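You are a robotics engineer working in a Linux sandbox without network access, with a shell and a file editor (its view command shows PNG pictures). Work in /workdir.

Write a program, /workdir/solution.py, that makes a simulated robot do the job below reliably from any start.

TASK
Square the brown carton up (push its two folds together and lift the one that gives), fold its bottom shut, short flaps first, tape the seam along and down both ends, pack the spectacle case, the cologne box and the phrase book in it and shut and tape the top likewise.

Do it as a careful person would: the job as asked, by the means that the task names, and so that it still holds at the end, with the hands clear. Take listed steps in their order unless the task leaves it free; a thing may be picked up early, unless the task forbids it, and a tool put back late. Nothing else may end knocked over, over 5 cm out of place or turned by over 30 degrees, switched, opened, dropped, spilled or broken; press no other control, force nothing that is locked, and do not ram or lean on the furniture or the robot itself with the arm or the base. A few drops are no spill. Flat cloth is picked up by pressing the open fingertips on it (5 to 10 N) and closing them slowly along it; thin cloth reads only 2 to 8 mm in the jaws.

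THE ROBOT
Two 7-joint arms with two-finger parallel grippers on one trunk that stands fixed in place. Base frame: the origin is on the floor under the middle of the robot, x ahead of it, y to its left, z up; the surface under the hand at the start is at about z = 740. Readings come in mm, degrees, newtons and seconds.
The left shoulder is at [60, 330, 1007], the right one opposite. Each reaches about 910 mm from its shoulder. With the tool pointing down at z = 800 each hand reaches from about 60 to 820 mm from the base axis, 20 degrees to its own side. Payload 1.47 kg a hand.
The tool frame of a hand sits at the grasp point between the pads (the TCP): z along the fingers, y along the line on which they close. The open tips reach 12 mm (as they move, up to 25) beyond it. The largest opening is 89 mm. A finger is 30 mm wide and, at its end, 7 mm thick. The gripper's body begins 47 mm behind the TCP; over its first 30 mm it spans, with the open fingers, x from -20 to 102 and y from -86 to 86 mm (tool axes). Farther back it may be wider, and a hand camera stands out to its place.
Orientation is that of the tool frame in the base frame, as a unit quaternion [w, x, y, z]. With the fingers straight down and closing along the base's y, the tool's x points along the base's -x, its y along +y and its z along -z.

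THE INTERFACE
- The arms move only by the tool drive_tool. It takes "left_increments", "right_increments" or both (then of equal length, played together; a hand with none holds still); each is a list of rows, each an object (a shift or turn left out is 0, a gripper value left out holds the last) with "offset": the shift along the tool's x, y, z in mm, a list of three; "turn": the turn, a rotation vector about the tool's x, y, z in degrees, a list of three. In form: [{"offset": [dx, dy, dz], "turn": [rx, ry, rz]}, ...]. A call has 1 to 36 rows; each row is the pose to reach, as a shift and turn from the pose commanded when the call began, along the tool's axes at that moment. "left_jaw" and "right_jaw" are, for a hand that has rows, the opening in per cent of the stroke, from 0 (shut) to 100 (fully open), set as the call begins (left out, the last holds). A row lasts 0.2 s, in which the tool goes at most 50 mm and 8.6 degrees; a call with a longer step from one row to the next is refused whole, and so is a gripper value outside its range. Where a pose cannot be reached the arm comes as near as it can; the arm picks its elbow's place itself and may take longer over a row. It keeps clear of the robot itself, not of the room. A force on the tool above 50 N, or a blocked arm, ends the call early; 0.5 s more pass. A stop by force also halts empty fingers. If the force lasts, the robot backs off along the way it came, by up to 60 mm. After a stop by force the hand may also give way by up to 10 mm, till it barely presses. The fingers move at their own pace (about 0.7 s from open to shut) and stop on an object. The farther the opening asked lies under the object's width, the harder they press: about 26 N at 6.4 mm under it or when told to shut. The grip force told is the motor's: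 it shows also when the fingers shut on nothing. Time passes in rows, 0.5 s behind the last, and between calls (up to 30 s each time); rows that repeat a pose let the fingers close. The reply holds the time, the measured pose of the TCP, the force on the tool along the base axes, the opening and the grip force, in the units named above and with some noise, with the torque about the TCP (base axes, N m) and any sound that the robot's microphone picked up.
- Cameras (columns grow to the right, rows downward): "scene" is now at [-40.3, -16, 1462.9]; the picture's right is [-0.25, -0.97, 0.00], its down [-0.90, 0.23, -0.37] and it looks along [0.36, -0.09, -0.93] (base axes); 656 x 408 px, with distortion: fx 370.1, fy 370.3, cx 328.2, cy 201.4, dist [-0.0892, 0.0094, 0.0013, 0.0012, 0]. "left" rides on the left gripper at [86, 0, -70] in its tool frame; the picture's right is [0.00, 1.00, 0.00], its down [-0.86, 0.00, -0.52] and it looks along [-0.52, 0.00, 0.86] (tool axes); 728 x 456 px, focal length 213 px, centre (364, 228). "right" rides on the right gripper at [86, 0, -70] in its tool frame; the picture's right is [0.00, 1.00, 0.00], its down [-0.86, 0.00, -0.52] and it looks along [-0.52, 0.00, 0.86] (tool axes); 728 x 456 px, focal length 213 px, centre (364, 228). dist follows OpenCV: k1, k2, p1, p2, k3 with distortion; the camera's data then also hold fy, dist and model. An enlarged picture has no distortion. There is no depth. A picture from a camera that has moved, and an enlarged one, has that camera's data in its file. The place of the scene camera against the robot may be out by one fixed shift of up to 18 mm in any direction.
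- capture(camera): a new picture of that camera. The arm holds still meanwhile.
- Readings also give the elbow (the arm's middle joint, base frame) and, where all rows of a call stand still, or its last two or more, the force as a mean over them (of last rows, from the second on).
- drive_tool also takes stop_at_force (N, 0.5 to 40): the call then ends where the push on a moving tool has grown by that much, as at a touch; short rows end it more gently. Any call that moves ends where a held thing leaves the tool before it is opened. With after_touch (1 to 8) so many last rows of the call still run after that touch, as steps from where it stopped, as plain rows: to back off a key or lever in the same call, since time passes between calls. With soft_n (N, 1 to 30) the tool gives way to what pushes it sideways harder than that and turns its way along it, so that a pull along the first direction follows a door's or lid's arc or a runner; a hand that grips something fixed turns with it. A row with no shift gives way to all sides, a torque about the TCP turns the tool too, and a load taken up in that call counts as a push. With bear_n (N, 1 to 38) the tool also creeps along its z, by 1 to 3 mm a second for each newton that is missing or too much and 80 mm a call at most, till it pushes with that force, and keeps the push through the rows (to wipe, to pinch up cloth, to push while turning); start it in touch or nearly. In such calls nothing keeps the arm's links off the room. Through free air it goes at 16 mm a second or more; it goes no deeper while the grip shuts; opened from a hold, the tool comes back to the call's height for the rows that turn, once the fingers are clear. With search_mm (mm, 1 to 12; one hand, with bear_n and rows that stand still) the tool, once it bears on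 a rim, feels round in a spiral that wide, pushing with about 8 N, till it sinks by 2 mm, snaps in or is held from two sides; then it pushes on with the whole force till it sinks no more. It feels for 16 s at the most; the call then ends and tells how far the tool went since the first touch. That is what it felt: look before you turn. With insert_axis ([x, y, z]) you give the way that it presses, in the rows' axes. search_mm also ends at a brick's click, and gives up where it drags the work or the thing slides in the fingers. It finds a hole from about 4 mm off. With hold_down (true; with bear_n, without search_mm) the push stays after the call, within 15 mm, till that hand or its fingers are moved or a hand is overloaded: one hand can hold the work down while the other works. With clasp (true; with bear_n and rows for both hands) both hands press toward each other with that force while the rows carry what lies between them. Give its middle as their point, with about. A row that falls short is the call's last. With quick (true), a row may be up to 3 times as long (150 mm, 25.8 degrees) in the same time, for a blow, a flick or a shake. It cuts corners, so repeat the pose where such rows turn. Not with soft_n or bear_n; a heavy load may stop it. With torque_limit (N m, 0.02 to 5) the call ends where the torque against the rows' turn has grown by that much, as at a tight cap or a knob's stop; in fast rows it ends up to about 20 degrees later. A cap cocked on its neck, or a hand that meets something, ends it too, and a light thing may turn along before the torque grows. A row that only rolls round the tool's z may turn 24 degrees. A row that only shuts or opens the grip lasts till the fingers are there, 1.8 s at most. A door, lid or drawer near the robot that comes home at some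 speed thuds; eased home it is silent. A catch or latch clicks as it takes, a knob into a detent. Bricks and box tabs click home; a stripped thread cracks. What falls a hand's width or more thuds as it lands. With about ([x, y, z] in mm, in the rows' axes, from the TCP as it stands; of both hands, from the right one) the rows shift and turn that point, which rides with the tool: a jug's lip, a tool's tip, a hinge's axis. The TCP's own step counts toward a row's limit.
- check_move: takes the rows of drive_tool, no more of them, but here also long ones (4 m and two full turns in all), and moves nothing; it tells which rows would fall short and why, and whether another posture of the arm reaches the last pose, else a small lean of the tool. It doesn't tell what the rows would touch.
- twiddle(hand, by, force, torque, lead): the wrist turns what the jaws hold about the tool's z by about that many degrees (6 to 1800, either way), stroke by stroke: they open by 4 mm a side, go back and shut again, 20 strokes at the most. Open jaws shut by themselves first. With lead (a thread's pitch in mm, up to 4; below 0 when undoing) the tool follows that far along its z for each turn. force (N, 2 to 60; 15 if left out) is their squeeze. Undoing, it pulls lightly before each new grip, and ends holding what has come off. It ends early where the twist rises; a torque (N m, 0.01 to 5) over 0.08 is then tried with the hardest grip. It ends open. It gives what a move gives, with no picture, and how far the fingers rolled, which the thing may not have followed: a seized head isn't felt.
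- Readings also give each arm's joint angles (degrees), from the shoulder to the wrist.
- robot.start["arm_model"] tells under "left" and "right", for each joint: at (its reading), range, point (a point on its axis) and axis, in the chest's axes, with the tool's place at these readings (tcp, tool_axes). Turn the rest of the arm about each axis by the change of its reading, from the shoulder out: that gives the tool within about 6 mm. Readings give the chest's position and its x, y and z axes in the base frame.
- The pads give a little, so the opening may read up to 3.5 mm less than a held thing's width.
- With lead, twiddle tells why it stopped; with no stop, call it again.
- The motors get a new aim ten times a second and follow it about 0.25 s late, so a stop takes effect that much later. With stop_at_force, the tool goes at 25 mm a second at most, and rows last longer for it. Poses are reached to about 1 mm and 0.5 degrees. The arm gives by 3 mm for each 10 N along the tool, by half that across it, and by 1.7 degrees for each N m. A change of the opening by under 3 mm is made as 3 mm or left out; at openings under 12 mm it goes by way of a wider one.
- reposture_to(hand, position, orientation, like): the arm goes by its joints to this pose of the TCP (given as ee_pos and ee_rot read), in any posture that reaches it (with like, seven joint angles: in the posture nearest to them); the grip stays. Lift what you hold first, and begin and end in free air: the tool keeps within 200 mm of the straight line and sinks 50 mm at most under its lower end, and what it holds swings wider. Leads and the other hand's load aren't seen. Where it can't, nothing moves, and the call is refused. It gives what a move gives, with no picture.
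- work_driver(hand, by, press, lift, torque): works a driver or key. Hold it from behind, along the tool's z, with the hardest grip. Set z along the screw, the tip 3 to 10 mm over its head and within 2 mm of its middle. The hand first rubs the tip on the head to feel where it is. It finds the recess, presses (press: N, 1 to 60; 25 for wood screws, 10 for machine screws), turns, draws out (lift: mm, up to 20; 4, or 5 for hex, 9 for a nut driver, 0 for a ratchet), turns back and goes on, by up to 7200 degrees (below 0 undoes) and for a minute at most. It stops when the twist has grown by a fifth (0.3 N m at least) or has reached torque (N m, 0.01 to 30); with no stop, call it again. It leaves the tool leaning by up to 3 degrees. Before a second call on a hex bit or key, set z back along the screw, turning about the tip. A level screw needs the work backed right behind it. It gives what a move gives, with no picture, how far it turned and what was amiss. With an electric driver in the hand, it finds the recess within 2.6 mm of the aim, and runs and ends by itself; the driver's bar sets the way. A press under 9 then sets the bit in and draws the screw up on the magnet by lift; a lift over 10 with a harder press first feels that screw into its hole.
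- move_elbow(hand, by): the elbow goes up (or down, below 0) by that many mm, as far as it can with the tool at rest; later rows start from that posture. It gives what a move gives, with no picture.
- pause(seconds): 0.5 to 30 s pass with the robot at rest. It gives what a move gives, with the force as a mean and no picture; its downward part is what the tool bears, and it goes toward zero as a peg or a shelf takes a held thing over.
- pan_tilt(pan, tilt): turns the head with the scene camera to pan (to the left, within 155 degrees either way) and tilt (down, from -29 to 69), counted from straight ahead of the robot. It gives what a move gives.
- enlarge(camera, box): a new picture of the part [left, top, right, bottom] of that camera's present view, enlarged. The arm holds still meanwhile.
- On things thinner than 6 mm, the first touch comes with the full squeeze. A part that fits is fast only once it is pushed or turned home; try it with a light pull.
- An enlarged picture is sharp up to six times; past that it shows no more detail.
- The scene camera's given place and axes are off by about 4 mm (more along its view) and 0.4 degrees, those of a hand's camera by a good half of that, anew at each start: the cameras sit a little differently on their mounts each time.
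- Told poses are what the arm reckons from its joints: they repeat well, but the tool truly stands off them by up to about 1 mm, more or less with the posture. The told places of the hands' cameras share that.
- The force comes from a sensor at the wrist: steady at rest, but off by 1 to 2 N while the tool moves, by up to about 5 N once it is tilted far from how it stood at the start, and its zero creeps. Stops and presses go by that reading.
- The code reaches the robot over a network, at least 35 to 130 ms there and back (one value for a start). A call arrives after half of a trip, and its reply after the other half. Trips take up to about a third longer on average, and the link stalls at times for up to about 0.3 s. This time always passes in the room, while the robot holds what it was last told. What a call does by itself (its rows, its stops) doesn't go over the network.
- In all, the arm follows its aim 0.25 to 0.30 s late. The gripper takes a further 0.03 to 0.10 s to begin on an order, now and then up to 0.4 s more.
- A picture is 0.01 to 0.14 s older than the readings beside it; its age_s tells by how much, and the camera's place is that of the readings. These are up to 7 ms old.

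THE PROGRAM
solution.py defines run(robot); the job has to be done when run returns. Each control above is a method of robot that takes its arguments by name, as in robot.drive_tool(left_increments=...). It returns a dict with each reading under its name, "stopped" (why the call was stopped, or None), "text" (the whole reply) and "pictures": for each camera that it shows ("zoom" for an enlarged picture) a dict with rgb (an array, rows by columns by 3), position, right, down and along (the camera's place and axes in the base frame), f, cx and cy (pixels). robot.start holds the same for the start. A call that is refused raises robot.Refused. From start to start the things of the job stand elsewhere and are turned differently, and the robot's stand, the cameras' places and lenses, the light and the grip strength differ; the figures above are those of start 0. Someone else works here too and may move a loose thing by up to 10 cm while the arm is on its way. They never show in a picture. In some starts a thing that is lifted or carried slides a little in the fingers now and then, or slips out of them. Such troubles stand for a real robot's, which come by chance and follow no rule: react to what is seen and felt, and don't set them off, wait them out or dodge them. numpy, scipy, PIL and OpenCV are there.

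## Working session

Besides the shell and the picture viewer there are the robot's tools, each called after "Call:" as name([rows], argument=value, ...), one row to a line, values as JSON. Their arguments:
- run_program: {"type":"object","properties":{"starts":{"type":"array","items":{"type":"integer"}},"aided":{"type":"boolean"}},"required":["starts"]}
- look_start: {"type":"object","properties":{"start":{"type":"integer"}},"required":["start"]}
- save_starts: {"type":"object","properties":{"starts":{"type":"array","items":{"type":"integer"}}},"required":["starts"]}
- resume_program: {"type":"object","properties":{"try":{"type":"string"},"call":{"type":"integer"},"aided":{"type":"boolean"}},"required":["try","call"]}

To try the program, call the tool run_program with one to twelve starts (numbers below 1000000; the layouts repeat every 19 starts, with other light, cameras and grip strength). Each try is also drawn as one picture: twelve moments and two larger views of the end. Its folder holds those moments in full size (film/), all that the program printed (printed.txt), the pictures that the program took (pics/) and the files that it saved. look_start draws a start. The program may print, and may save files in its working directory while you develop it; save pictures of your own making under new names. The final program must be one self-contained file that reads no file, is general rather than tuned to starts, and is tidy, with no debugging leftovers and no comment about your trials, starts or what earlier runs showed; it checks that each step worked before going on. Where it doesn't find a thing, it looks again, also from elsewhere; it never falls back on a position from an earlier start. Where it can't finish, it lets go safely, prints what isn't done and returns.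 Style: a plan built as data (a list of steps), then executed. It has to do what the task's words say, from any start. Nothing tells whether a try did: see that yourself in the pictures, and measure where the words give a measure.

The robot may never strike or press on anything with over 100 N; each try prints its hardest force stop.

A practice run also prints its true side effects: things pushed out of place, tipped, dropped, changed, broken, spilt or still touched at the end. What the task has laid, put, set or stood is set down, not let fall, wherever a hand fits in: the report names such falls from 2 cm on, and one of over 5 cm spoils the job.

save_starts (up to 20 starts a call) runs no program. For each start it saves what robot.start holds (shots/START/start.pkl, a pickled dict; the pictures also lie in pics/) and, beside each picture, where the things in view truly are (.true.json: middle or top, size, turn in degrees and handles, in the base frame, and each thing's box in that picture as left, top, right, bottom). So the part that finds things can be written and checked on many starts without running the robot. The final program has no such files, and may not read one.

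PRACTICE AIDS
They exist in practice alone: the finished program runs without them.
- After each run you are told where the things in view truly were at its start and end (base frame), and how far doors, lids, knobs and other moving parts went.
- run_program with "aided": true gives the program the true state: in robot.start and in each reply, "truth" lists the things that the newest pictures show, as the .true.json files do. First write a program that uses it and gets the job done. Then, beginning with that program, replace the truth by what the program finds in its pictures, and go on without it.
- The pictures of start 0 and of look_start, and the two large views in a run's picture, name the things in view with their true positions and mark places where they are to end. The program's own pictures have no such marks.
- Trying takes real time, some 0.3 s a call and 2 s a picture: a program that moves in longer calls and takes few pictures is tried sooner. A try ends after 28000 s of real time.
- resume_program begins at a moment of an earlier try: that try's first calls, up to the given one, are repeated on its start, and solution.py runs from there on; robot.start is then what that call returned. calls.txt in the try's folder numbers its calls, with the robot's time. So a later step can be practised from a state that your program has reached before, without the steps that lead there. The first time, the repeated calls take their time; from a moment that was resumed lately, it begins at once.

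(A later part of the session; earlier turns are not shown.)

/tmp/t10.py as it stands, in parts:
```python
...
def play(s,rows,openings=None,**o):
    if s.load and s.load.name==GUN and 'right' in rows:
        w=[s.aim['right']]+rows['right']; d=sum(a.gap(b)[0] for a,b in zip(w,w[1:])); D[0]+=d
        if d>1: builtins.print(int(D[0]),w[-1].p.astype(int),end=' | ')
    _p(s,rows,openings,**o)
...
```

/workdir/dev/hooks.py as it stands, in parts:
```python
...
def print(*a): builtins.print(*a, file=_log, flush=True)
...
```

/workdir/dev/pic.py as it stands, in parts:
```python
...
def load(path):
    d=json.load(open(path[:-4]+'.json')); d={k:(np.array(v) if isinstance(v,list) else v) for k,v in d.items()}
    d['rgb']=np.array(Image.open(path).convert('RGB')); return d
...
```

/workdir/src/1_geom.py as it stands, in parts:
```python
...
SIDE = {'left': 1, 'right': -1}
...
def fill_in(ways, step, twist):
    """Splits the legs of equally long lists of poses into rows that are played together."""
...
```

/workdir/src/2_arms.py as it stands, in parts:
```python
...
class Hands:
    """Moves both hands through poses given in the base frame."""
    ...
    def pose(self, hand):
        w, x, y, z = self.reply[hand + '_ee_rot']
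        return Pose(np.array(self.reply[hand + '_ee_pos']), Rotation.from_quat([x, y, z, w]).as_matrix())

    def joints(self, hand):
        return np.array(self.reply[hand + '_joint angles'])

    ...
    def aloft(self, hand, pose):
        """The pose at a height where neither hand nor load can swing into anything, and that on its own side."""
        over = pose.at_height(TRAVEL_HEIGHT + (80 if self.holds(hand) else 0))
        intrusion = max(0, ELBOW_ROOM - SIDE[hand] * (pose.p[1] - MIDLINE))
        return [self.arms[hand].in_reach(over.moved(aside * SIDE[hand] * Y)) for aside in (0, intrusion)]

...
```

```bash
cd /workdir; sed -n '/== 6/,$p' runs/085_start176/log.txt | cut -c1-330 | head -24
```

```text
== 6 lay it on its side call 295 t 561
   297 l q [ 46 -37   2 151  11   8 -67] fault 0.25
   298 r q [  23  -66  -51  137    4   67 -124] like [ 43 -91 -52 136 -24  72 -98] fault 0.44
   see bottom taped [lr] at [ 386.7 -259.3] 2.3 bend -4 misfit 0.07 moved 4 err [ 3.7 -2.8] 3.3
   314 >> left hand out of reach, approached as far as the arm can: row 6 (row 6: joint 3, 6 at its end (1 is at the shoulder); short by 8.0 mm and 0.0 degrees)
   315 >> left hand out of reach, approached as far as the arm can: row 2 (row 2: joint 3, 6 at its end (1 is at the shoulder); short by 32.0 mm and 1.0 degrees)
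   316 >> left hand out of reach, approached as far as the arm can: row 1 (row 1: joint 3, 6 at its end (1 is at the shoulder); short by 21.0 mm and 0.0 degrees)
   at ['has_become:1219', 'inspect:1214', 'enter:1113', 'begin:497', 'withdraw:446'] call 316
Could not lay it on its side: the hands cannot be withdrawn.
   317 >> left hand out of reach, approached as far as the arm can: row 2 (row 2: joint 3, 6 at its end (1 is at the shoulder); short by 24.0 mm and 1.0 degrees)
   318 >> left hand out of reach, approached as far as the arm can: row 1 (row 1: joint 3, 6 at its end (1 is at the shoulder); short by 21.0 mm and 1.0 degrees)
   319 >> left hand out of reach, approached as far as the arm can: row 1 (row 1: joint 3, 6 at its end (1 is at the shoulder); short by 32.0 mm and 0.0 degrees)
   319 >> right hand out of reach, approached as far as the arm can: row 1 (row 1: the arm is stretched; short by 15.0 mm and 0.0 degrees)
   at ['recover:1698', 'back_out:451', 'withdraw:446'] call 319
Could not lay it on its side: the hands cannot be withdrawn.
   320 >> left hand out of reach, approached as far as the arm can: row 2 (row 2: joint 3, 6 at its end (1 is at the shoulder); short by 18.0 mm and 0.0 degrees)
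   321 >> left hand out of reach, approached as far as the arm can: row 1 (row 1: joint 3, 6 at its end (1 is at the shoulder); short by 32.0 mm and 0.0 degrees)
   321 >> right hand out of reach, approached as far as the arm can: row 1 (row 1: the arm is stretched; short by 17.0 mm and 0.0 degrees)
   322 >> left hand out of reach, approached as far as the arm can: row 1 (row 1: joint 3, 6 at its end (1 is at the shoulder); short by 32.0 mm and 0.0 degrees)
   322 >> right hand out of reach, approached as far as the arm can: row 1 (row 1: the arm is stretched; short by 41.0 mm and 0.0 degrees)
   at ['recover:1698', 'back_out:451', 'withdraw:446'] call 322
Could not lay it on its side: the hands cannot be withdrawn.
   323 >> left hand out of reach, approached as far as the arm can: row 2 (row 2: joint 3, 6 at its end (1 is at the shoulder); short by 31.0 mm and 1.0 degrees)
   324 >> left hand out of reach, approached as far as the arm can: row 1 (row 1: joint 3, 6 at its end (1 is at the shoulder); short by 32.0 mm and 0.0 degrees)
```

View /workdir/runs/085_start176/film.png

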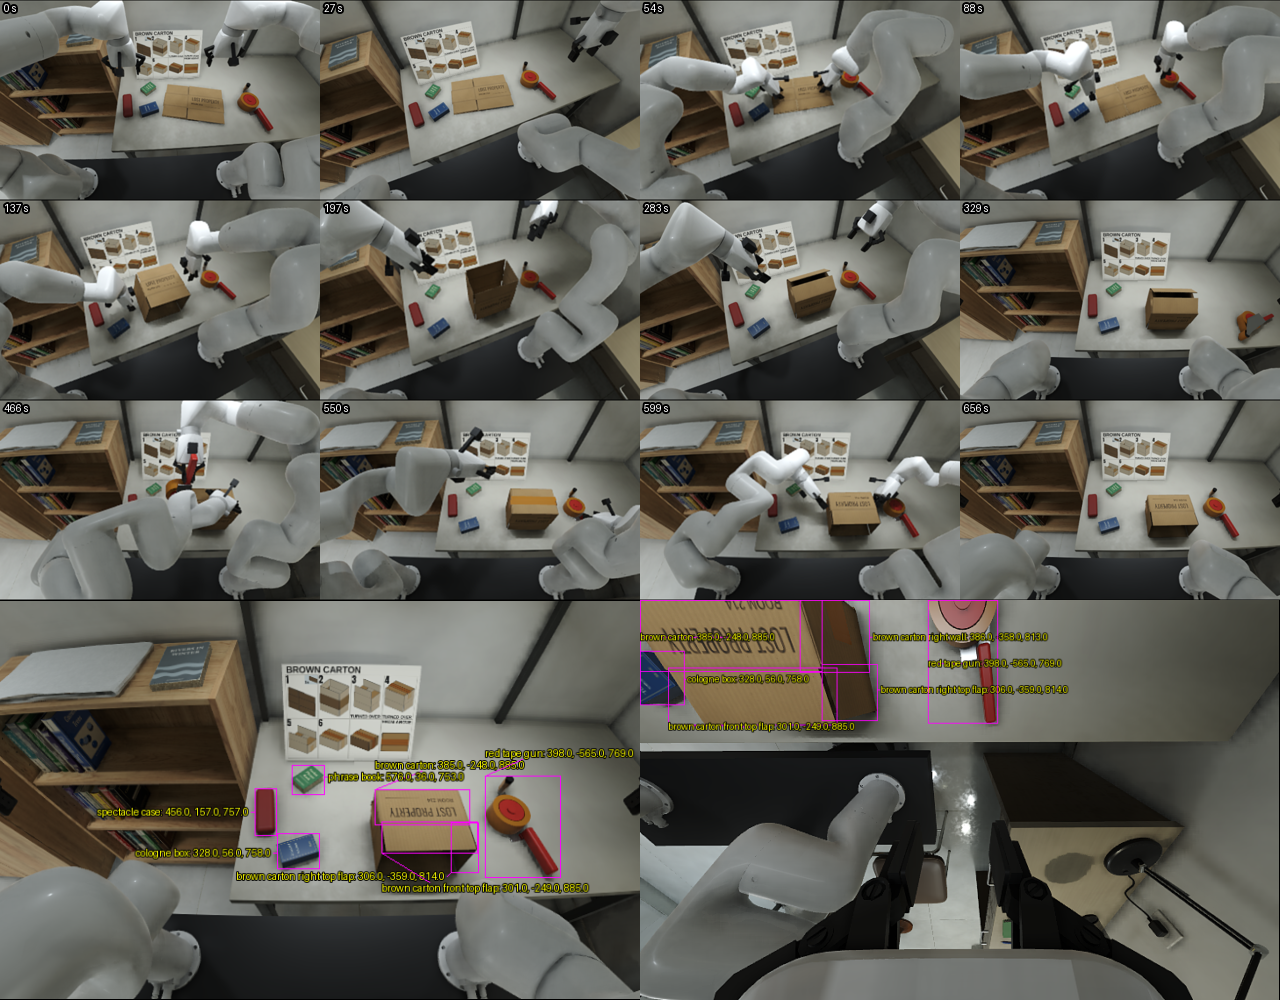

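```bash
cd /workdir; python3 - <<'E'
import pickle,numpy as np
st=pickle.load(open('shots/0/start.pkl','rb')); print(st['arm_model']['left']['range'])
E
for d in runs/07[58]_* runs/085*; do sed -n '/== 6/,/== 7/p' $d/log.txt | grep -m1 " l q" | cut -c8-100; done | sort | awk '{print}' | head -40; grep -l "cannot be withdrawn" runs/*/log.txt; grep -c "out of reach" runs/0[67]*/log.txt | grep -v ":0"; grep -h "out of reach" runs/07[258]*/log.txt | cut -c1-170 | head
```

```text
[[-175.0, 175.0], [-116.0, 118.0], [-175.0, 175.0], [-3.0, 181.0], [-175.0, 175.0], [-95.0, 178.0], [-175.0, 175.0]]
l q [ 46 -37   2 151  11   8 -67] fault 0.25
l q [ 47 -35   0 150   8   7 -66] fault 0.20
l q [ 47 -37   1 151   7   8 -64] fault 0.19
l q [ 48 -36   0 150  14   8 -72] fault 0.23
l q [ 48 -37   0 152   3   8 -61] fault 0.20
l q [ 48 -42   3 154   4  10 -59] fault 0.22
l q [ 49 -37   0 152   4   8 -63] fault 0.22
l q [ 51 -37  -3 151   0   8 -59] fault 0.22
l q [ 53 -37  -5 151  -1   8 -60] fault 0.27
l q [ 56 -35 -10 150  -7   7 -56] fault 0.25
l q [ 56 -37  -8 151  -6   8 -56] fault 0.24
l q [ 57 -36 -11 150  -8   8 -56] fault 0.22
l q [ 57 -37 -10 151  -9   8 -54] fault 0.25
l q [ 58 -38 -11 152 -10   8 -54] fault 0.21
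l q [ 59 -37 -13 151 -13   8 -52] fault 0.21
l q [ 61 -36 -16 149 -17   9 -50] fault 0.26
l q [ 62 -36 -17 150 -20   8 -47] fault 0.24
l q [ 66 -39 -20 151 -24  10 -45] fault 0.25
l q [ 69 -40 -23 151 -30  11 -41] fault 0.26
l q [105 -58 -48 143 -77  37 -10] fault 0.30
l q [106 -60 -49 143 -77  37 -12] fault 0.31
l q [106 -60 -51 142 -71  33 -22] fault 0.32
l q [107 -59 -51 142 -76  35 -16] fault 0.30
l q [112 -66 -50 143 -83  45  -9] fault 0.32
l q [113 -65 -50 142 -83  45  -9] fault 0.30
l q [113 -66 -48 143 -84  48  -5] fault 0.30
l q [113 -66 -50 143 -83  45  -9] fault 0.32
l q [114 -67 -46 145 -84  50  -3] fault 0.30
runs/053_start50/log.txt
runs/080_start158/log.txt
runs/085_start176/log.txt
runs/062_start87/log.txt:12
runs/063_start96/log.txt:2
runs/068_start118/log.txt:8
runs/069_start118/log.txt:2
runs/075_start153/log.txt:2
runs/078_start158/log.txt:6
   95 >> right hand out of reach, approached as far as the arm can: row 2 (row 2: the arm would meet the robot's body; short by 13.0 mm and 0.0 degrees)
Could not stand it bottom up: a pose is out of reach.
   201 >> right hand out of reach, approached as far as the arm can: row 10 (row 10: the arm is stretched; short by 5.0 mm and 0.0 degrees)
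Could not tape the bottom: a pose is out of reach.
   243 >> right hand out of reach, approached as far as the arm can: row 10 (row 10: the arm is stretched; short by 6.0 mm and 0.0 degrees)
Could not tape the bottom: a pose is out of reach.
   355 >> right hand out of reach, approached as far as the arm can: row 10 (row 10: the arm is stretched; short by 5.0 mm and 0.0 degrees)
Could not tape the bottom: a pose is out of reach.
```

```bash
cd /workdir; sed -n 296,316p runs/085_start176/calls.txt | tr '\n' ';'; cat dev/x_118.py | head -20; cat > dev/x_tmp.py <<'E'
def run(robot):
    robot.start = {**robot.start, **MODEL}
    h = Hands(robot)
    for hand in SIDE: print(hand, h.pose(hand).p, h.joints(hand).astype(int), h.reply[hand + '_elbow'])
    ways = {hand: [h.aim[hand]] + h.aloft(hand, h.aim[hand]) for hand in SIDE}
    print({hand: [p.p for p in w] for hand, w in ways.items()})
    rows = dict(zip(ways, fill_in(list(ways.values()), 45, 7)))
    for i in range(len(rows['left'])):
        try: h.play({hand: r[i:i + 1] for hand, r in rows.items()})
        except Trouble as t: print(t)
        print(i, *[(h.pose(hand).p, h.joints(hand).astype(int)) for hand in SIDE])
E
dev/bx dev/x_tmp.py 176
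```

```text
296 564.1 s drive_tool;297 568.9 s reposture_to;298 573.3 s reposture_to;299 573.5 s check_move;300 574.9 s drive_tool;301 576.4 s drive_tool;302 576.5 s capture;303 576.7 s capture;304 578.3 s drive_tool;305 579.4 s pause;306 585.3 s drive_tool;307 587.4 s drive_tool;308 589.0 s drive_tool;309 590.4 s drive_tool;310 591.9 s drive_tool;311 599.4 s drive_tool;312 603.4 s drive_tool;313 605.0 s drive_tool;314 607.8 s drive_tool;315 609.0 s drive_tool;316 609.9 s drive_tool;
_fs = Hands.falling_short
def _fs2(self, rows):
    r = _fs(self, rows); print('   falling short', r); return []
Hands.falling_short = _fs2
ATTEMPTS = 1
Job.give_up = lambda job: None
_c2 = Hands.call
def _c3(self, name, **k):
    r = _c2(self, name, **k)
    if name == 'drive_tool': print('      J', json.dumps([r['left_joint angles'], r['right_joint angles'], r['left_elbow'], r['right_elbow']]))
    return r
Hands.call = _c3
```

Call:
resume_program(try="085_start176", call=313, aided=true)

```text
start 176: the program ran to its end; ended at 612 s after 9 calls; force stops 0; side effects: none; picture: runs/086_start176/film.png
truly, at the start (base frame, mm): brown carton middle [478.0, -163.0, 742.0], turned -102.0 degrees; spectacle case middle [456.0, 157.0, 757.0], turned 7.0 degrees; brown carton inside top [436.0, -154.0, 813.0], turned -102.0 degrees; cologne box middle [421.0, 33.0, 758.0], turned 18.0 degrees; phrase book middle [576.0, 36.0, 753.0], turned -139.0 degrees; brown carton back wall middle [448.0, -300.0, 751.0], turned to 178.0 degrees (shut 90.0, open 0.0); brown carton back top flap middle [530.0, -318.0, 751.0], turned to 0.0 degrees (shut 90.0, open 0.0); brown carton back bottom flap middle [366.0, -282.0, 751.0], turned to 0.0 degrees (shut 90.0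, open 0.0); brown carton front top flap middle [560.0, -181.0, 742.0], turned to 0.0 degrees (shut 90.0, open 0.0); brown carton left wall middle [485.0, -129.0, 748.0], turned to 2.0 degrees (shut 90.0, open 0.0); brown carton left top flap middle [563.0, -146.0, 748.0], turned to 0.0 degrees (shut 90.0, open 0.0); brown carton front bottom flap middle [396.0, -145.0, 742.0], turned to 0.0 degrees (shut 90.0, open 0.0); brown carton left bottom flap middle [407.0, -112.0, 748.0], turned to 0.0 degrees (shut 90.0, open 0.0); red tape gun middle [398.0, -566.0, 769.0], turned 10.0 degrees; grey paperback book middle [730.0, 370.0, 1055.0], turned -84.0 degrees; front half of the grey paperback book middle [730.0, 370.0, 1064.0], turned to -0.0 degrees (shut 0.0, open 180.0)
truly, at the end (base frame, mm): brown carton middle [385.0, -248.0, 885.0], turned -90.0 degrees; spectacle case middle [456.0, 157.0, 757.0], turned 7.0 degrees; brown carton inside top [427.0, -248.0, 814.0], turned -90.0 degrees; cologne box middle [328.0, 56.0, 758.0], turned 19.0 degrees; phrase book middle [576.0, 36.0, 753.0], turned -139.0 degrees; brown carton left wall middle [384.0, -144.0, 813.0], turned to 87.3 degrees (shut 90.0, open 0.0); brown carton front top flap middle [301.0, -249.0, 885.0], turned to 0.1 degrees (shut 90.0, open 0.0); brown carton left bottom flap middle [426.0, -180.0, 815.0], turned to 94.3 degrees (shut 90.0, open 0.0); brown carton front bottom flap middle [433.0, -248.0, 850.0], turned to 90.4 degrees (shut 90.0, open 0.0); brown carton left top flap middle [304.0, -145.0, 813.0], turned to 0.0 degrees (shut 90.0, open 0.0); brown carton right wall middle [386.0, -358.0, 813.0], turned to 87.3 degrees (shut 90.0, open 0.0); brown carton right bottom flap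 middle [427.0, -322.0, 812.0], turned to 95.0 degrees (shut 90.0, open 0.0); brown carton right top flap middle [306.0, -359.0, 814.0], turned to -0.0 degrees (shut 90.0, open 0.0); brown carton back bottom flap middle [433.0, -254.0, 777.0], turned to 90.5 degrees (shut 90.0, open 0.0); brown carton back wall middle [385.0, -254.0, 742.0], turned to 92.7 degrees (shut 90.0, open 0.0); red tape gun middle [398.0, -565.0, 769.0], turned 11.0 degrees
truly, parts that move: brown carton back wall turns from 90 (shut) to 0 (open) degrees: 178 at the start, 52.8 to 178 on the way, 92.7 at the end; brown carton back top flap turns from 90 (shut) to 0 (open) degrees: 0 at the start, -0.1 to 3.4 on the way, 1.2 at the end; brown carton back bottom flap turns from 90 (shut) to 0 (open) degrees: 0 at the start, 0 to 90.5 on the way, 90.5 at the end; brown carton front top flap turns from 90 (shut) to 0 (open) degrees: 0 at the start, -1.1 to 0.9 on the way, 0.1 at the end; brown carton left wall turns from 90 (shut) to 0 (open) degrees: 2 at the start, 2 to 127.2 on the way, 87.3 at the end; brown carton left top flap turns from 90 (shut) to 0 (open) degrees: 0 at the start, 0 to 0 on the way, 0 at the end; brown carton front bottom flap turns from 90 (shut) to 0 (open) degrees: 0 at the start, 0 to 90.5 on the way, 90.4 at the end; brown carton left bottom flap turns from 90 (shut) to 0 (open) degrees: 0 at the start, 0 to 162.8 on the way, 94.3 at the end
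```

```bash
cd /workdir; cut -c1-220 runs/086*/log.txt
```

```text
left [401.7 -95.4 834.4] [-139  -69  154   61 -102  -90  103] [294.8, 157.0, 1065.1]
right [ 402.7 -406.1  831.9] [ 107  -45 -126  108   -4   91  -81] [170.0, -539.0, 1189.1]
{'left': [array([401.7, -95.4, 834.4]), array([ 401.7,  -95.4, 1130. ]), array([ 401.7,  -10. , 1130. ])], 'right': [array([ 402.7, -406.1,  831.9]), array([ 402.7, -406.1, 1130. ]), array([ 402.7, -450. , 1130. ])]}
0 (array([401.5, -95.8, 876. ]), array([-138,  -65,  152,   62, -102,  -92,  106])) (array([ 402.5, -406. ,  874.2]), array([ 105,  -41, -123,  107,   -1,   96,  -81]))
1 (array([401.6, -95.6, 918. ]), array([-138,  -60,  153,   62, -104,  -94,  110])) (array([ 402.8, -406. ,  917.4]), array([ 103,  -37, -120,  105,    1,  100,  -80]))
2 (array([401.8, -95.5, 960.6]), array([-140,  -57,  157,   58, -107,  -94,  116])) (array([ 402.5, -405.8,  959.7]), array([ 101,  -33, -118,  102,    5,  106,  -80]))
3 (array([ 401.7,  -95.9, 1002. ]), array([-144,  -55,  165,   52, -113,  -94,  124])) (array([ 402.6, -406.6, 1001.9]), array([ 100,  -30, -116,   99,    7,  111,  -78]))
   5 >> left hand out of reach, approached as far as the arm can: row 1 (row 1: joint 3, 6 at its end (1 is at the shoulder); short by 7.0 mm and 0.0 degrees)
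a pose is out of reach
4 (array([ 400.5,  -94.7, 1038.5]), array([-147,  -53,  172,   46, -118,  -95,  131])) (array([ 402.6, -406. , 1045.2]), array([ 100,  -28, -115,   94,   10,  117,  -77]))
   6 >> left hand out of reach, approached as far as the arm can: row 1 (row 1: joint 3, 6 at its end (1 is at the shoulder); short by 44.0 mm and 1.0 degrees)
a pose is out of reach
5 (array([ 399.3,  -94.7, 1042.9]), array([-147,  -53,  172,   46, -118,  -95,  131])) (array([ 402.3, -406.6, 1087.9]), array([  99,  -28, -112,   88,   12,  122,  -73]))
   6 REFUSED drive_tool was refused: row 1 steps farther than a row can; nothing moved
drive_tool was refused: row 1 steps farther than a row can; nothing moved
6 (array([ 399.3,  -94.7, 1042.9]), array([-147,  -53,  172,   46, -118,  -95,  131])) (array([ 402.3, -406.6, 1087.9]), array([  99,  -28, -112,   88,   12,  122,  -73]))
   6 REFUSED drive_tool was refused: row 1 steps farther than a row can; nothing moved
drive_tool was refused: row 1 steps farther than a row can; nothing moved
7 (array([ 399.3,  -94.7, 1042.9]), array([-147,  -53,  172,   46, -118,  -95,  131])) (array([ 402.3, -406.6, 1087.9]), array([  99,  -28, -112,   88,   12,  122,  -73]))
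   6 REFUSED drive_tool was refused: row 1 steps farther than a row can; nothing moved
drive_tool was refused: row 1 steps farther than a row can; nothing moved
8 (array([ 399.3,  -94.7, 1042.9]), array([-147,  -53,  172,   46, -118,  -95,  131])) (array([ 402.3, -406.6, 1087.9]), array([  99,  -28, -112,   88,   12,  122,  -73]))
```

```bash
cd /workdir; cat > /tmp/t11.py <<'E'
import glob,json,re,collections,numpy as np
S=collections.defaultdict(list)
for d in sorted(glob.glob('/workdir/runs/07[258]_*')+glob.glob('/workdir/runs/08[45]_*')):
    log=open(d+'/log.txt').read()
    steps=[(int(b),int(a)) for a,b in re.findall(r'== (\d+) .* call (\d+)',log)]
    rep=[(int(n),h,np.array(q.split(),float)) for n,h,q in re.findall(r'(\d+) ([lr]) q \[([-\d ]+)\]',log)]
    for l in map(json.loads,open(d+'/looks.jsonl')):
        st=[s for n,s in steps if n<=l['n']][-1]
        for h in 'left','right':
            r=[x for x in rep if x[0]<l['n'] and x[1]==h[0]]
            if not r or l['n']-r[-1][0]>14: continue
            q=np.array(l['reply'][h+'_joint angles']); S[st,h[0]].append((r[-1][2][5],q[5],np.abs(q-r[-1][2]).max(),d[-3:],r[-1][2],q))
for k in sorted(S):
    v=S[k]; a=np.array([x[:3] for x in v]); print(k,len(v),'j6 at start min/10%',a[:,0].min(),np.percentile(a[:,0],10),'at look min',a[:,1].min(),'drift max',a[:,2].max().round(),'n(j6<20)',(a[:,:2].min(1)<20).sum())
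for x in S[6,'l']:
    if x[0]<20: print(x[3],x[4].astype(int),x[5].astype(int))
E
python3 /tmp/t11.py
```

```text
(0, 'l') 564 j6 at start min/10% 60.0 60.0 at look min 60.4 drift max 1.0 n(j6<20) 0
(0, 'r') 374 j6 at start min/10% 56.0 95.0 at look min 56.2 drift max 1.0 n(j6<20) 0
(1, 'l') 199 j6 at start min/10% 57.0 63.0 at look min 21.0 drift max 41.0 n(j6<20) 0
(1, 'r') 199 j6 at start min/10% 89.0 89.0 at look min 45.8 drift max 46.0 n(j6<20) 0
(2, 'l') 152 j6 at start min/10% 6.0 37.0 at look min -34.3 drift max 69.0 n(j6<20) 9
(2, 'r') 152 j6 at start min/10% 60.0 62.1 at look min 26.9 drift max 40.0 n(j6<20) 0
(3, 'l') 144 j6 at start min/10% 60.0 60.0 at look min 53.6 drift max 17.0 n(j6<20) 0
(3, 'r') 144 j6 at start min/10% 96.0 97.0 at look min 83.0 drift max 21.0 n(j6<20) 0
(4, 'l') 471 j6 at start min/10% 13.0 60.0 at look min -20.9 drift max 83.0 n(j6<20) 41
(4, 'r') 829 j6 at start min/10% 27.0 54.0 at look min -20.9 drift max 162.0 n(j6<20) 22
(5, 'l') 1 j6 at start min/10% 95.0 95.0 at look min 95.0 drift max 1.0 n(j6<20) 0
(5, 'r') 1 j6 at start min/10% 55.0 55.0 at look min 25.5 drift max 48.0 n(j6<20) 0
(6, 'l') 118 j6 at start min/10% 7.0 8.0 at look min -21.1 drift max 54.0 n(j6<20) 30
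(6, 'r') 118 j6 at start min/10% 65.0 66.0 at look min 48.2 drift max 26.0 n(j6<20) 0
(7, 'l') 115 j6 at start min/10% 8.0 8.4 at look min -37.7 drift max 60.0 n(j6<20) 21
(7, 'r') 117 j6 at start min/10% 66.0 67.6 at look min 44.1 drift max 32.0 n(j6<20) 0
(8, 'l') 117 j6 at start min/10% 55.0 56.0 at look min 26.3 drift max 42.0 n(j6<20) 0
(8, 'r') 117 j6 at start min/10% 104.0 104.0 at look min 68.6 drift max 39.0 n(j6<20) 0
(9, 'l') 139 j6 at start min/10% 60.0 88.0 at look min 49.2 drift max 175.0 n(j6<20) 0
(9, 'r') 104 j6 at start min/10% 54.0 94.0 at look min 52.4 drift max 121.0 n(j6<20) 0
(10, 'l') 49 j6 at start min/10% 61.0 89.0 at look min 47.9 drift max 94.0 n(j6<20) 0
(10, 'r') 93 j6 at start min/10% 54.0 89.0 at look min 48.4 drift max 287.0 n(j6<20) 0
(11, 'l') 108 j6 at start min/10% 47.0 60.0 at look min 12.2 drift max 268.0 n(j6<20) 6
(11, 'r') 93 j6 at start min/10% 53.0 89.0 at look min 53.4 drift max 170.0 n(j6<20) 0
(12, 'l') 114 j6 at start min/10% 37.0 44.0 at look min 21.5 drift max 43.0 n(j6<20) 0
(12, 'r') 114 j6 at start min/10% 89.0 89.0 at look min 64.4 drift max 30.0 n(j6<20) 0
(13, 'l') 167 j6 at start min/10% 14.0 20.0 at look min -28.9 drift max 129.0 n(j6<20) 38
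(13, 'r') 186 j6 at start min/10% 27.0 46.5 at look min -18.5 drift max 73.0 n(j6<20) 10
(14, 'l') 4 j6 at start min/10% 94.0 94.0 at look min 94.9 drift max 1.0 n(j6<20) 0
(14, 'r') 9 j6 at start min/10% 35.0 35.0 at look min 17.4 drift max 61.0 n(j6<20) 2
127 [ 54 -38  -6 152  -6   9 -55] [ 23 -13  29 153  -6 -19 -45]
128 [ 63 -39 -17 151 -19  10 -48] [ 23 -10  26 151 -14 -20 -40]
129 [ 56 -38  -9 152  -8   8 -54] [ 17 -11  35 151  -7 -20 -44]
130 [ 62 -38 -16 151 -17   9 -50] [ 15  -9  35 150 -14 -20 -40]
131 [ 47 -35   0 150   8   7 -66] [ 15  -9  39 149   4 -19 -53]
132 [ 66 -40 -20 151 -24  10 -45] [ 21 -11  28 151 -19 -20 -36]
133 [ 59 -37 -12 151 -12   8 -52] [ 16 -10  35 150  -9 -20 -43]
135 [ 55 -36  -8 151  -2   8 -61] [ 12  -7  42 148  -1 -19 -50]
136 [ 62 -38 -15 151 -18   9 -49] [ 17 -10  33 151 -14 -20 -39]
137 [ 39 -39  11 151  32  11 -84] [ 15  -6  48 146  24 -19 -69]
138 [ 66 -39 -20 151 -24  10 -45] [ 24 -11  24 152 -20 -20 -37]
139 [ 57 -36 -11 150  -8   8 -56] [ 14  -8  38 149  -6 -19 -46]
141 [ 69 -40 -23 151 -30  11 -41] [ 20 -12  27 152 -25 -21 -32]
142 [ 47 -37   1 151   7   8 -64] [ 17 -10  39 151   4 -19 -52]
143 [ 56 -37  -8 151  -6   8 -56] [ 17 -10  36 150  -5 -20 -46]
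144 [ 48 -37   0 152   3   8 -61] [ 22 -12  33 153   1 -19 -50]
145 [ 48 -42   3 154   4  10 -59] [ 23 -16  34 156   2 -18 -48]
147 [ 58 -38 -11 152 -10   8 -54] [ 21 -11  31 152  -8 -20 -44]
148 [ 59 -37 -13 151 -13   8 -52] [ 20 -10  31 151 -10 -20 -43]
155 [ 53 -37  -5 151  -1   8 -60] [ 19 -10  35 150  -1 -19 -49]
156 [ 48 -36   0 150  14   8 -72] [  8  -6  50 146  11 -19 -60]
157 [ 49 -37   0 152   4   8 -63] [ 14 -10  42 150   2 -19 -50]
161 [ 61 -36 -16 149 -17   9 -50] [ 12  -8  37 149 -12 -20 -41]
162 [ 57 -37 -10 151  -9   8 -54] [ 12 -10  40 150  -7 -20 -44]
163 [ 62 -36 -17 150 -20   8 -47] [ 17  -9  32 150 -14 -20 -41]
174 [ 51 -37  -3 151   0   8 -59] [ 15 -10  39 150  -1 -19 -47]
176 [ 46 -37   2 151  11   8 -67] [ 13 -10  44 150   7 -19 -54]
177 [ 56 -35 -10 150  -7   7 -56] [ 11  -8  41 148  -5 -19 -47]
180 [ 47 -35   0 150   8   7 -66] [ 13  -8  42 149   6 -19 -54]
```

```bash
cd /workdir; cat > /tmp/t12.py <<'E'
import glob,json,re,collections,numpy as np
S=collections.defaultdict(list)
for d in sorted(glob.glob('/workdir/runs/07[258]_*')):
    log=open(d+'/log.txt').read()
    if 'Could not' in log: continue
    T={int(l.split()[0]):float(l.split()[1]) for l in open(d+'/calls.txt')}
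    for part in log.split('== ')[1:]:
        st=int(part.split()[0]); cnt=collections.Counter()
        for n,h,q,f in re.findall(r'(\d+) ([lr]) q \[([-\d ]+)\].*fault ([\d.]+)',part):
            n=int(n); S[st,h,cnt[h]].append((np.array(q.split(),float),float(f),T[n]-T[n-1])); cnt[h]+=1
for k in sorted(S):
    if k[0] not in (2,4,6,7,13): continue
    C=[]
    for x in S[k]:
        for c in C:
            if np.abs(c[0][0]-x[0]).max()<45: c.append(x); break
        else: C.append([x])
    print(k,'dt',np.percentile([x[2] for x in S[k]],[50,90,100]).round(1))
    for c in sorted(C,key=len)[::-1][:4]: print('     ',len(c),np.mean([x[0] for x in c],0).astype(int),round(np.mean([x[1] for x in c]),2))
E
python3 /tmp/t12.py | awk '{printf "%s", ($0 ~ /^\(/ ? "\n" $0 : " |" $0)}' | sed 's/  */ /g'
```

```text
(2, 'l', 0) dt [3.4 4.6 5.1] | 11 [106 -59 -50 141 -80 40 -8] 0.36 | 4 [ 45 -33 0 147 9 8 -66] 0.25
(2, 'l', 1) dt [3.5 4.1 4.1] | 11 [ 61 -18 -21 117 19 60 122] 0.21 | 4 [ 2 -19 25 115 38 69 108] 0.18
(2, 'r', 0) dt [4.6 5.1 5.3] | 15 [ 29 -59 -53 133 7 63 -127] 0.45
(2, 'r', 1) dt [3.3 3.9 4.4] | 15 [-13 -11 -21 104 21 104 56] 0.23
(4, 'l', 0) dt [4. 4.2 4.8] | 15 [-29 -39 -12 122 -7 95 -40] 0.17
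(4, 'l', 1) dt [2.7 2.7 3. ] | 15 [ 43 -51 14 158 0 14 13] 0.21
(4, 'l', 2) dt [3.3 4. 4.1] | 15 [ 37 -15 -2 115 28 64 113] 0.13
(4, 'r', 0) dt [3.5 3.9 3.9] | 11 [-27 -19 -19 120 37 63 -78] 0.66 | 3 [ -8 -14 -16 122 15 28 -29] 0.65 | 1 [ 34 -65 -42 141 -51 51 18] 0.76
(4, 'r', 1) dt [2.6 2.9 2.9] | 14 [-20 -21 0 97 0 103 -18] 0.12 | 1 [ 33 -30 -33 97 -16 107 0] 0.14
(4, 'r', 2) dt [2.1 2.8 2.9] | 11 [-54 -17 1 106 42 78 -76] 0.61 | 3 [-24 -16 -2 112 16 42 -26] 0.62 | 1 [ 30 -58 -33 130 -38 57 13] 0.72
(4, 'r', 3) dt [3.6 4.2 5.1] | 15 [-44 -12 2 105 25 106 52] 0.13
(6, 'l', 0) dt [4.5 4.9 5.1] | 12 [ 53 -37 -5 151 -2 8 -58] 0.22 | 3 [112 -66 -49 143 -83 46 -8] 0.31
(6, 'l', 1) dt [3.8 4.1 4.7] | 12 [ 5 -18 23 115 37 68 109] 0.2 | 3 [ 61 -20 -21 118 18 59 123] 0.21
(6, 'r', 0) dt [4.4 4.5 4.5] | 15 [ 19 -66 -49 138 5 66 -124] 0.43
(6, 'r', 1) dt [3.4 4. 4.3] | 15 [-13 -11 -22 104 21 104 56] 0.23
(7, 'l', 0) dt [4.4 5. 5.7] | 7 [ 44 -37 4 151 12 8 -67] 0.33 | 7 [114 -66 -45 144 -85 52 0] 0.41 | 1 [ 20 -43 30 148 54 17 -95] 0.32
(7, 'l', 1) dt [3.6 4. 4. ] | 8 [ 3 -19 24 116 38 69 108] 0.19 | 7 [ 63 -20 -23 118 18 60 123] 0.2
(7, 'r', 0) dt [4.5 4.6 4.6] | 15 [ 23 -65 -51 136 5 67 -125] 0.65
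(7, 'r', 1) dt [3.4 3.5 3.5] | 15 [-13 -12 -21 104 21 104 57] 0.23
(13, 'l', 0) dt [4. 4.2 4.3] | 15 [-42 -38 -5 123 -3 94 -46] 0.17
(13, 'l', 1) dt [2.5 2.6 2.6] | 15 [ 24 -56 34 154 31 19 -3] 0.27
(13, 'l', 2) dt [3.6 3.6 3.6] | 15 [ 21 -18 11 117 32 63 115] 0.13
(13, 'r', 0) dt [3.4 3.8 3.9] | 11 [-30 -19 -17 120 38 64 -79] 0.67 | 3 [-11 -17 -13 125 15 28 -28] 0.66 | 1 [ 33 -67 -40 143 -51 53 20] 0.79
(13, 'r', 1) dt [2.5 2.8 3.2] | 14 [-19 -16 0 93 0 102 -22] 0.18 | 1 [ 28 -23 -33 94 -13 105 -9] 0.18
(13, 'r', 2) dt [1.9 2.5 2.9] | 11 [-55 -17 2 106 42 78 -77] 0.61 | 3 [-25 -16 -1 112 16 42 -26] 0.62 | 1 [ 31 -59 -33 130 -38 58 13] 0.73
(13, 'r', 3) dt [3.6 3.8 3.8] | 15 [-37 -6 1 99 24 106 52] 0.13
```

```bash
cd /workdir; grep -h ">>" runs/080_start158/log.txt | cut -c1-210 | head -8; grep -B2 -A6 "out of reach" runs/075_start153/log.txt | cut -c1-170 | head -24; sed -n '/INJECT/,/call 217/p' runs/085_start173/log.txt | grep -v "gun on its" | cut -c1-150 | tail -22
```

```text
   171 >> right hand out of reach, approached as far as the arm can: row 25 (row 25: joint 7 at its end (1 is at the shoulder); short by 5.0 mm and 7.0 degrees)
   209 >> right hand out of reach, approached as far as the arm can: row 6 (row 6: joint 7 at its end (1 is at the shoulder); short by 2.0 mm and 5.0 degrees)
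   210 >> right hand out of reach, approached as far as the arm can: row 4 (row 4: the arm would meet the robot's body; short by 13.0 mm and 0.0 degrees)
   211 >> right hand out of reach, approached as far as the arm can: row 1 (row 1: the arm would meet the robot's body; short by 42.0 mm and 0.0 degrees)
   212 >> right hand out of reach, approached as far as the arm can: row 1 (row 1: the arm would meet the robot's body; short by 42.0 mm and 0.0 degrees)
   213 >> right hand out of reach, approached as far as the arm can: row 2 (row 2: the arm would meet the robot's body; short by 29.0 mm and 0.0 degrees)
   214 >> right hand out of reach, approached as far as the arm can: row 1 (row 1: the arm would meet the robot's body; short by 42.0 mm and 0.0 degrees)
   215 >> right hand out of reach, approached as far as the arm can: row 1 (row 1: the arm would meet the robot's body; short by 42.0 mm and 0.0 degrees)
   83 r q [  25  -65  -52  136    5   67 -124] like [  54 -102  -49  134  -35   78  -88] fault 0.97
   see tube [lr] at [ 388.4 -128.7] 0.4 bend 3 misfit 0.03 moved 1 err [-2.6  0.3] 0.4
   95 >> right hand out of reach, approached as far as the arm can: row 2 (row 2: the arm would meet the robot's body; short by 13.0 mm and 0.0 degrees)
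   at ['roll:1247', 'carry_carton:1146', 'move:404', 'play:369'] call 97
Could not stand it bottom up: a pose is out of reach.
   99 l q [ 26 -60 -35 119 -32 111  -6] fault 0.15
   103 r q [-28 -40 -13 123  -8  95 -40] fault 0.13
   see tube [s] at [ 393.1 -143.1] 0.8 bend 8 misfit 0.02 moved 78
   see tape gun [s] at [ 615.8 -484.5] 10.1 bend -0 misfit 0.02 moved 2
   see spectacle case [s] at [367.4 239.9] -1.0 bend 0 misfit 0.05 moved 0 err [-2.6  4.9] 1.0
   see cologne box [s] at [591.6 146.6] -8.3 bend -0 misfit 0.02 moved 0 err [7.6 4.6] 1.7
   171 l q [-32 -39 -11 123  -7  95 -41] fault 0.15
   175 r q [-42 -38  -5 123  -3  95 -46] fault 0.04
   see bottom folded [s] at [ 189.1 -175.2] -81.6 bend 10 misfit 0.04 moved 217 err [-0.4  0.3] -1.6
   see spectacle case [s] at [413.6  36.8] 0.8 bend 0 misfit 0.04 moved 0 err [1.6 2.8] 0.8
   see cologne box [s] at [406.  -58.6] 2.9 bend -0 misfit 0.02 moved 0 err [4.  2.4] -1.1
   see phrase book [s] at [602.1  12.7] 63.1 bend 0 misfit 0.02 moved 0 err [0.1 3.7] 0.1
   see bottom folded [s] at [ 190.  -176.2] -81.6 bend 8 misfit 0.04 moved 216 err [ 0.5 -0.7] -1.6
   see bottom folded [s] at [ 188.8 -177.5] -80.8 bend 8 misfit 0.03 moved 216 err [-0.7 -2. ] -0.8
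   see bottom folded [s] at [ 188.3 -173.3] -82.9 bend 8 misfit 0.06 moved 218 err [-1.2  2.2] -2.9
   187 l q [ 42  -7   4 106 -24  61  54] fault 0.14
   see bottom folded [l] at [ 187.1 -171. ] -86.3 bend -0 misfit 1.00 moved 220
   192 r q [-28 -30   4 128  16  54 -30] fault 0.06
   see bottom folded [r] at [ 182.4 -181.6] 91.8 bend 1 misfit 1.00 moved 220 err [-6.6 -6.1] 171.8
   197 l q [-16 -42 -20 123 -13  97 -33] fault 0.14
   201 r q [-36 -39  -8 123  -5  95 -43] fault 0.06
   see tape gun [s] at [ 533. -547.] -31.5 bend -0 misfit 0.02 moved 233 err [ 4.6 -4.2] 0.5
   see overturned tape gun [s] at [ 360.2 -419.3] 131.8 bend 0 misfit 0.51 moved 448 err [ 171.2 -244.3] 211.8
pack fault 0.30353227713551895
   207 r q [ 66 -48 -49 108 -36 105  49] fault 0.30
   see tape gun [r] at [ 529.4 -546.1] -31.8 bend -0 misfit 0.02 moved 4 err [ 1.5 -3. ] 0.2
   217 >> stopped in row 13 (right hand): the held thing left the tool; the commanded pose is now the measured one
   at ['recover:1701', 'retrieve_gun:1687', 'lay_out:1631', 'move:404', '_play2:1907', 'play:362', 'check_load:392'] call 217
```

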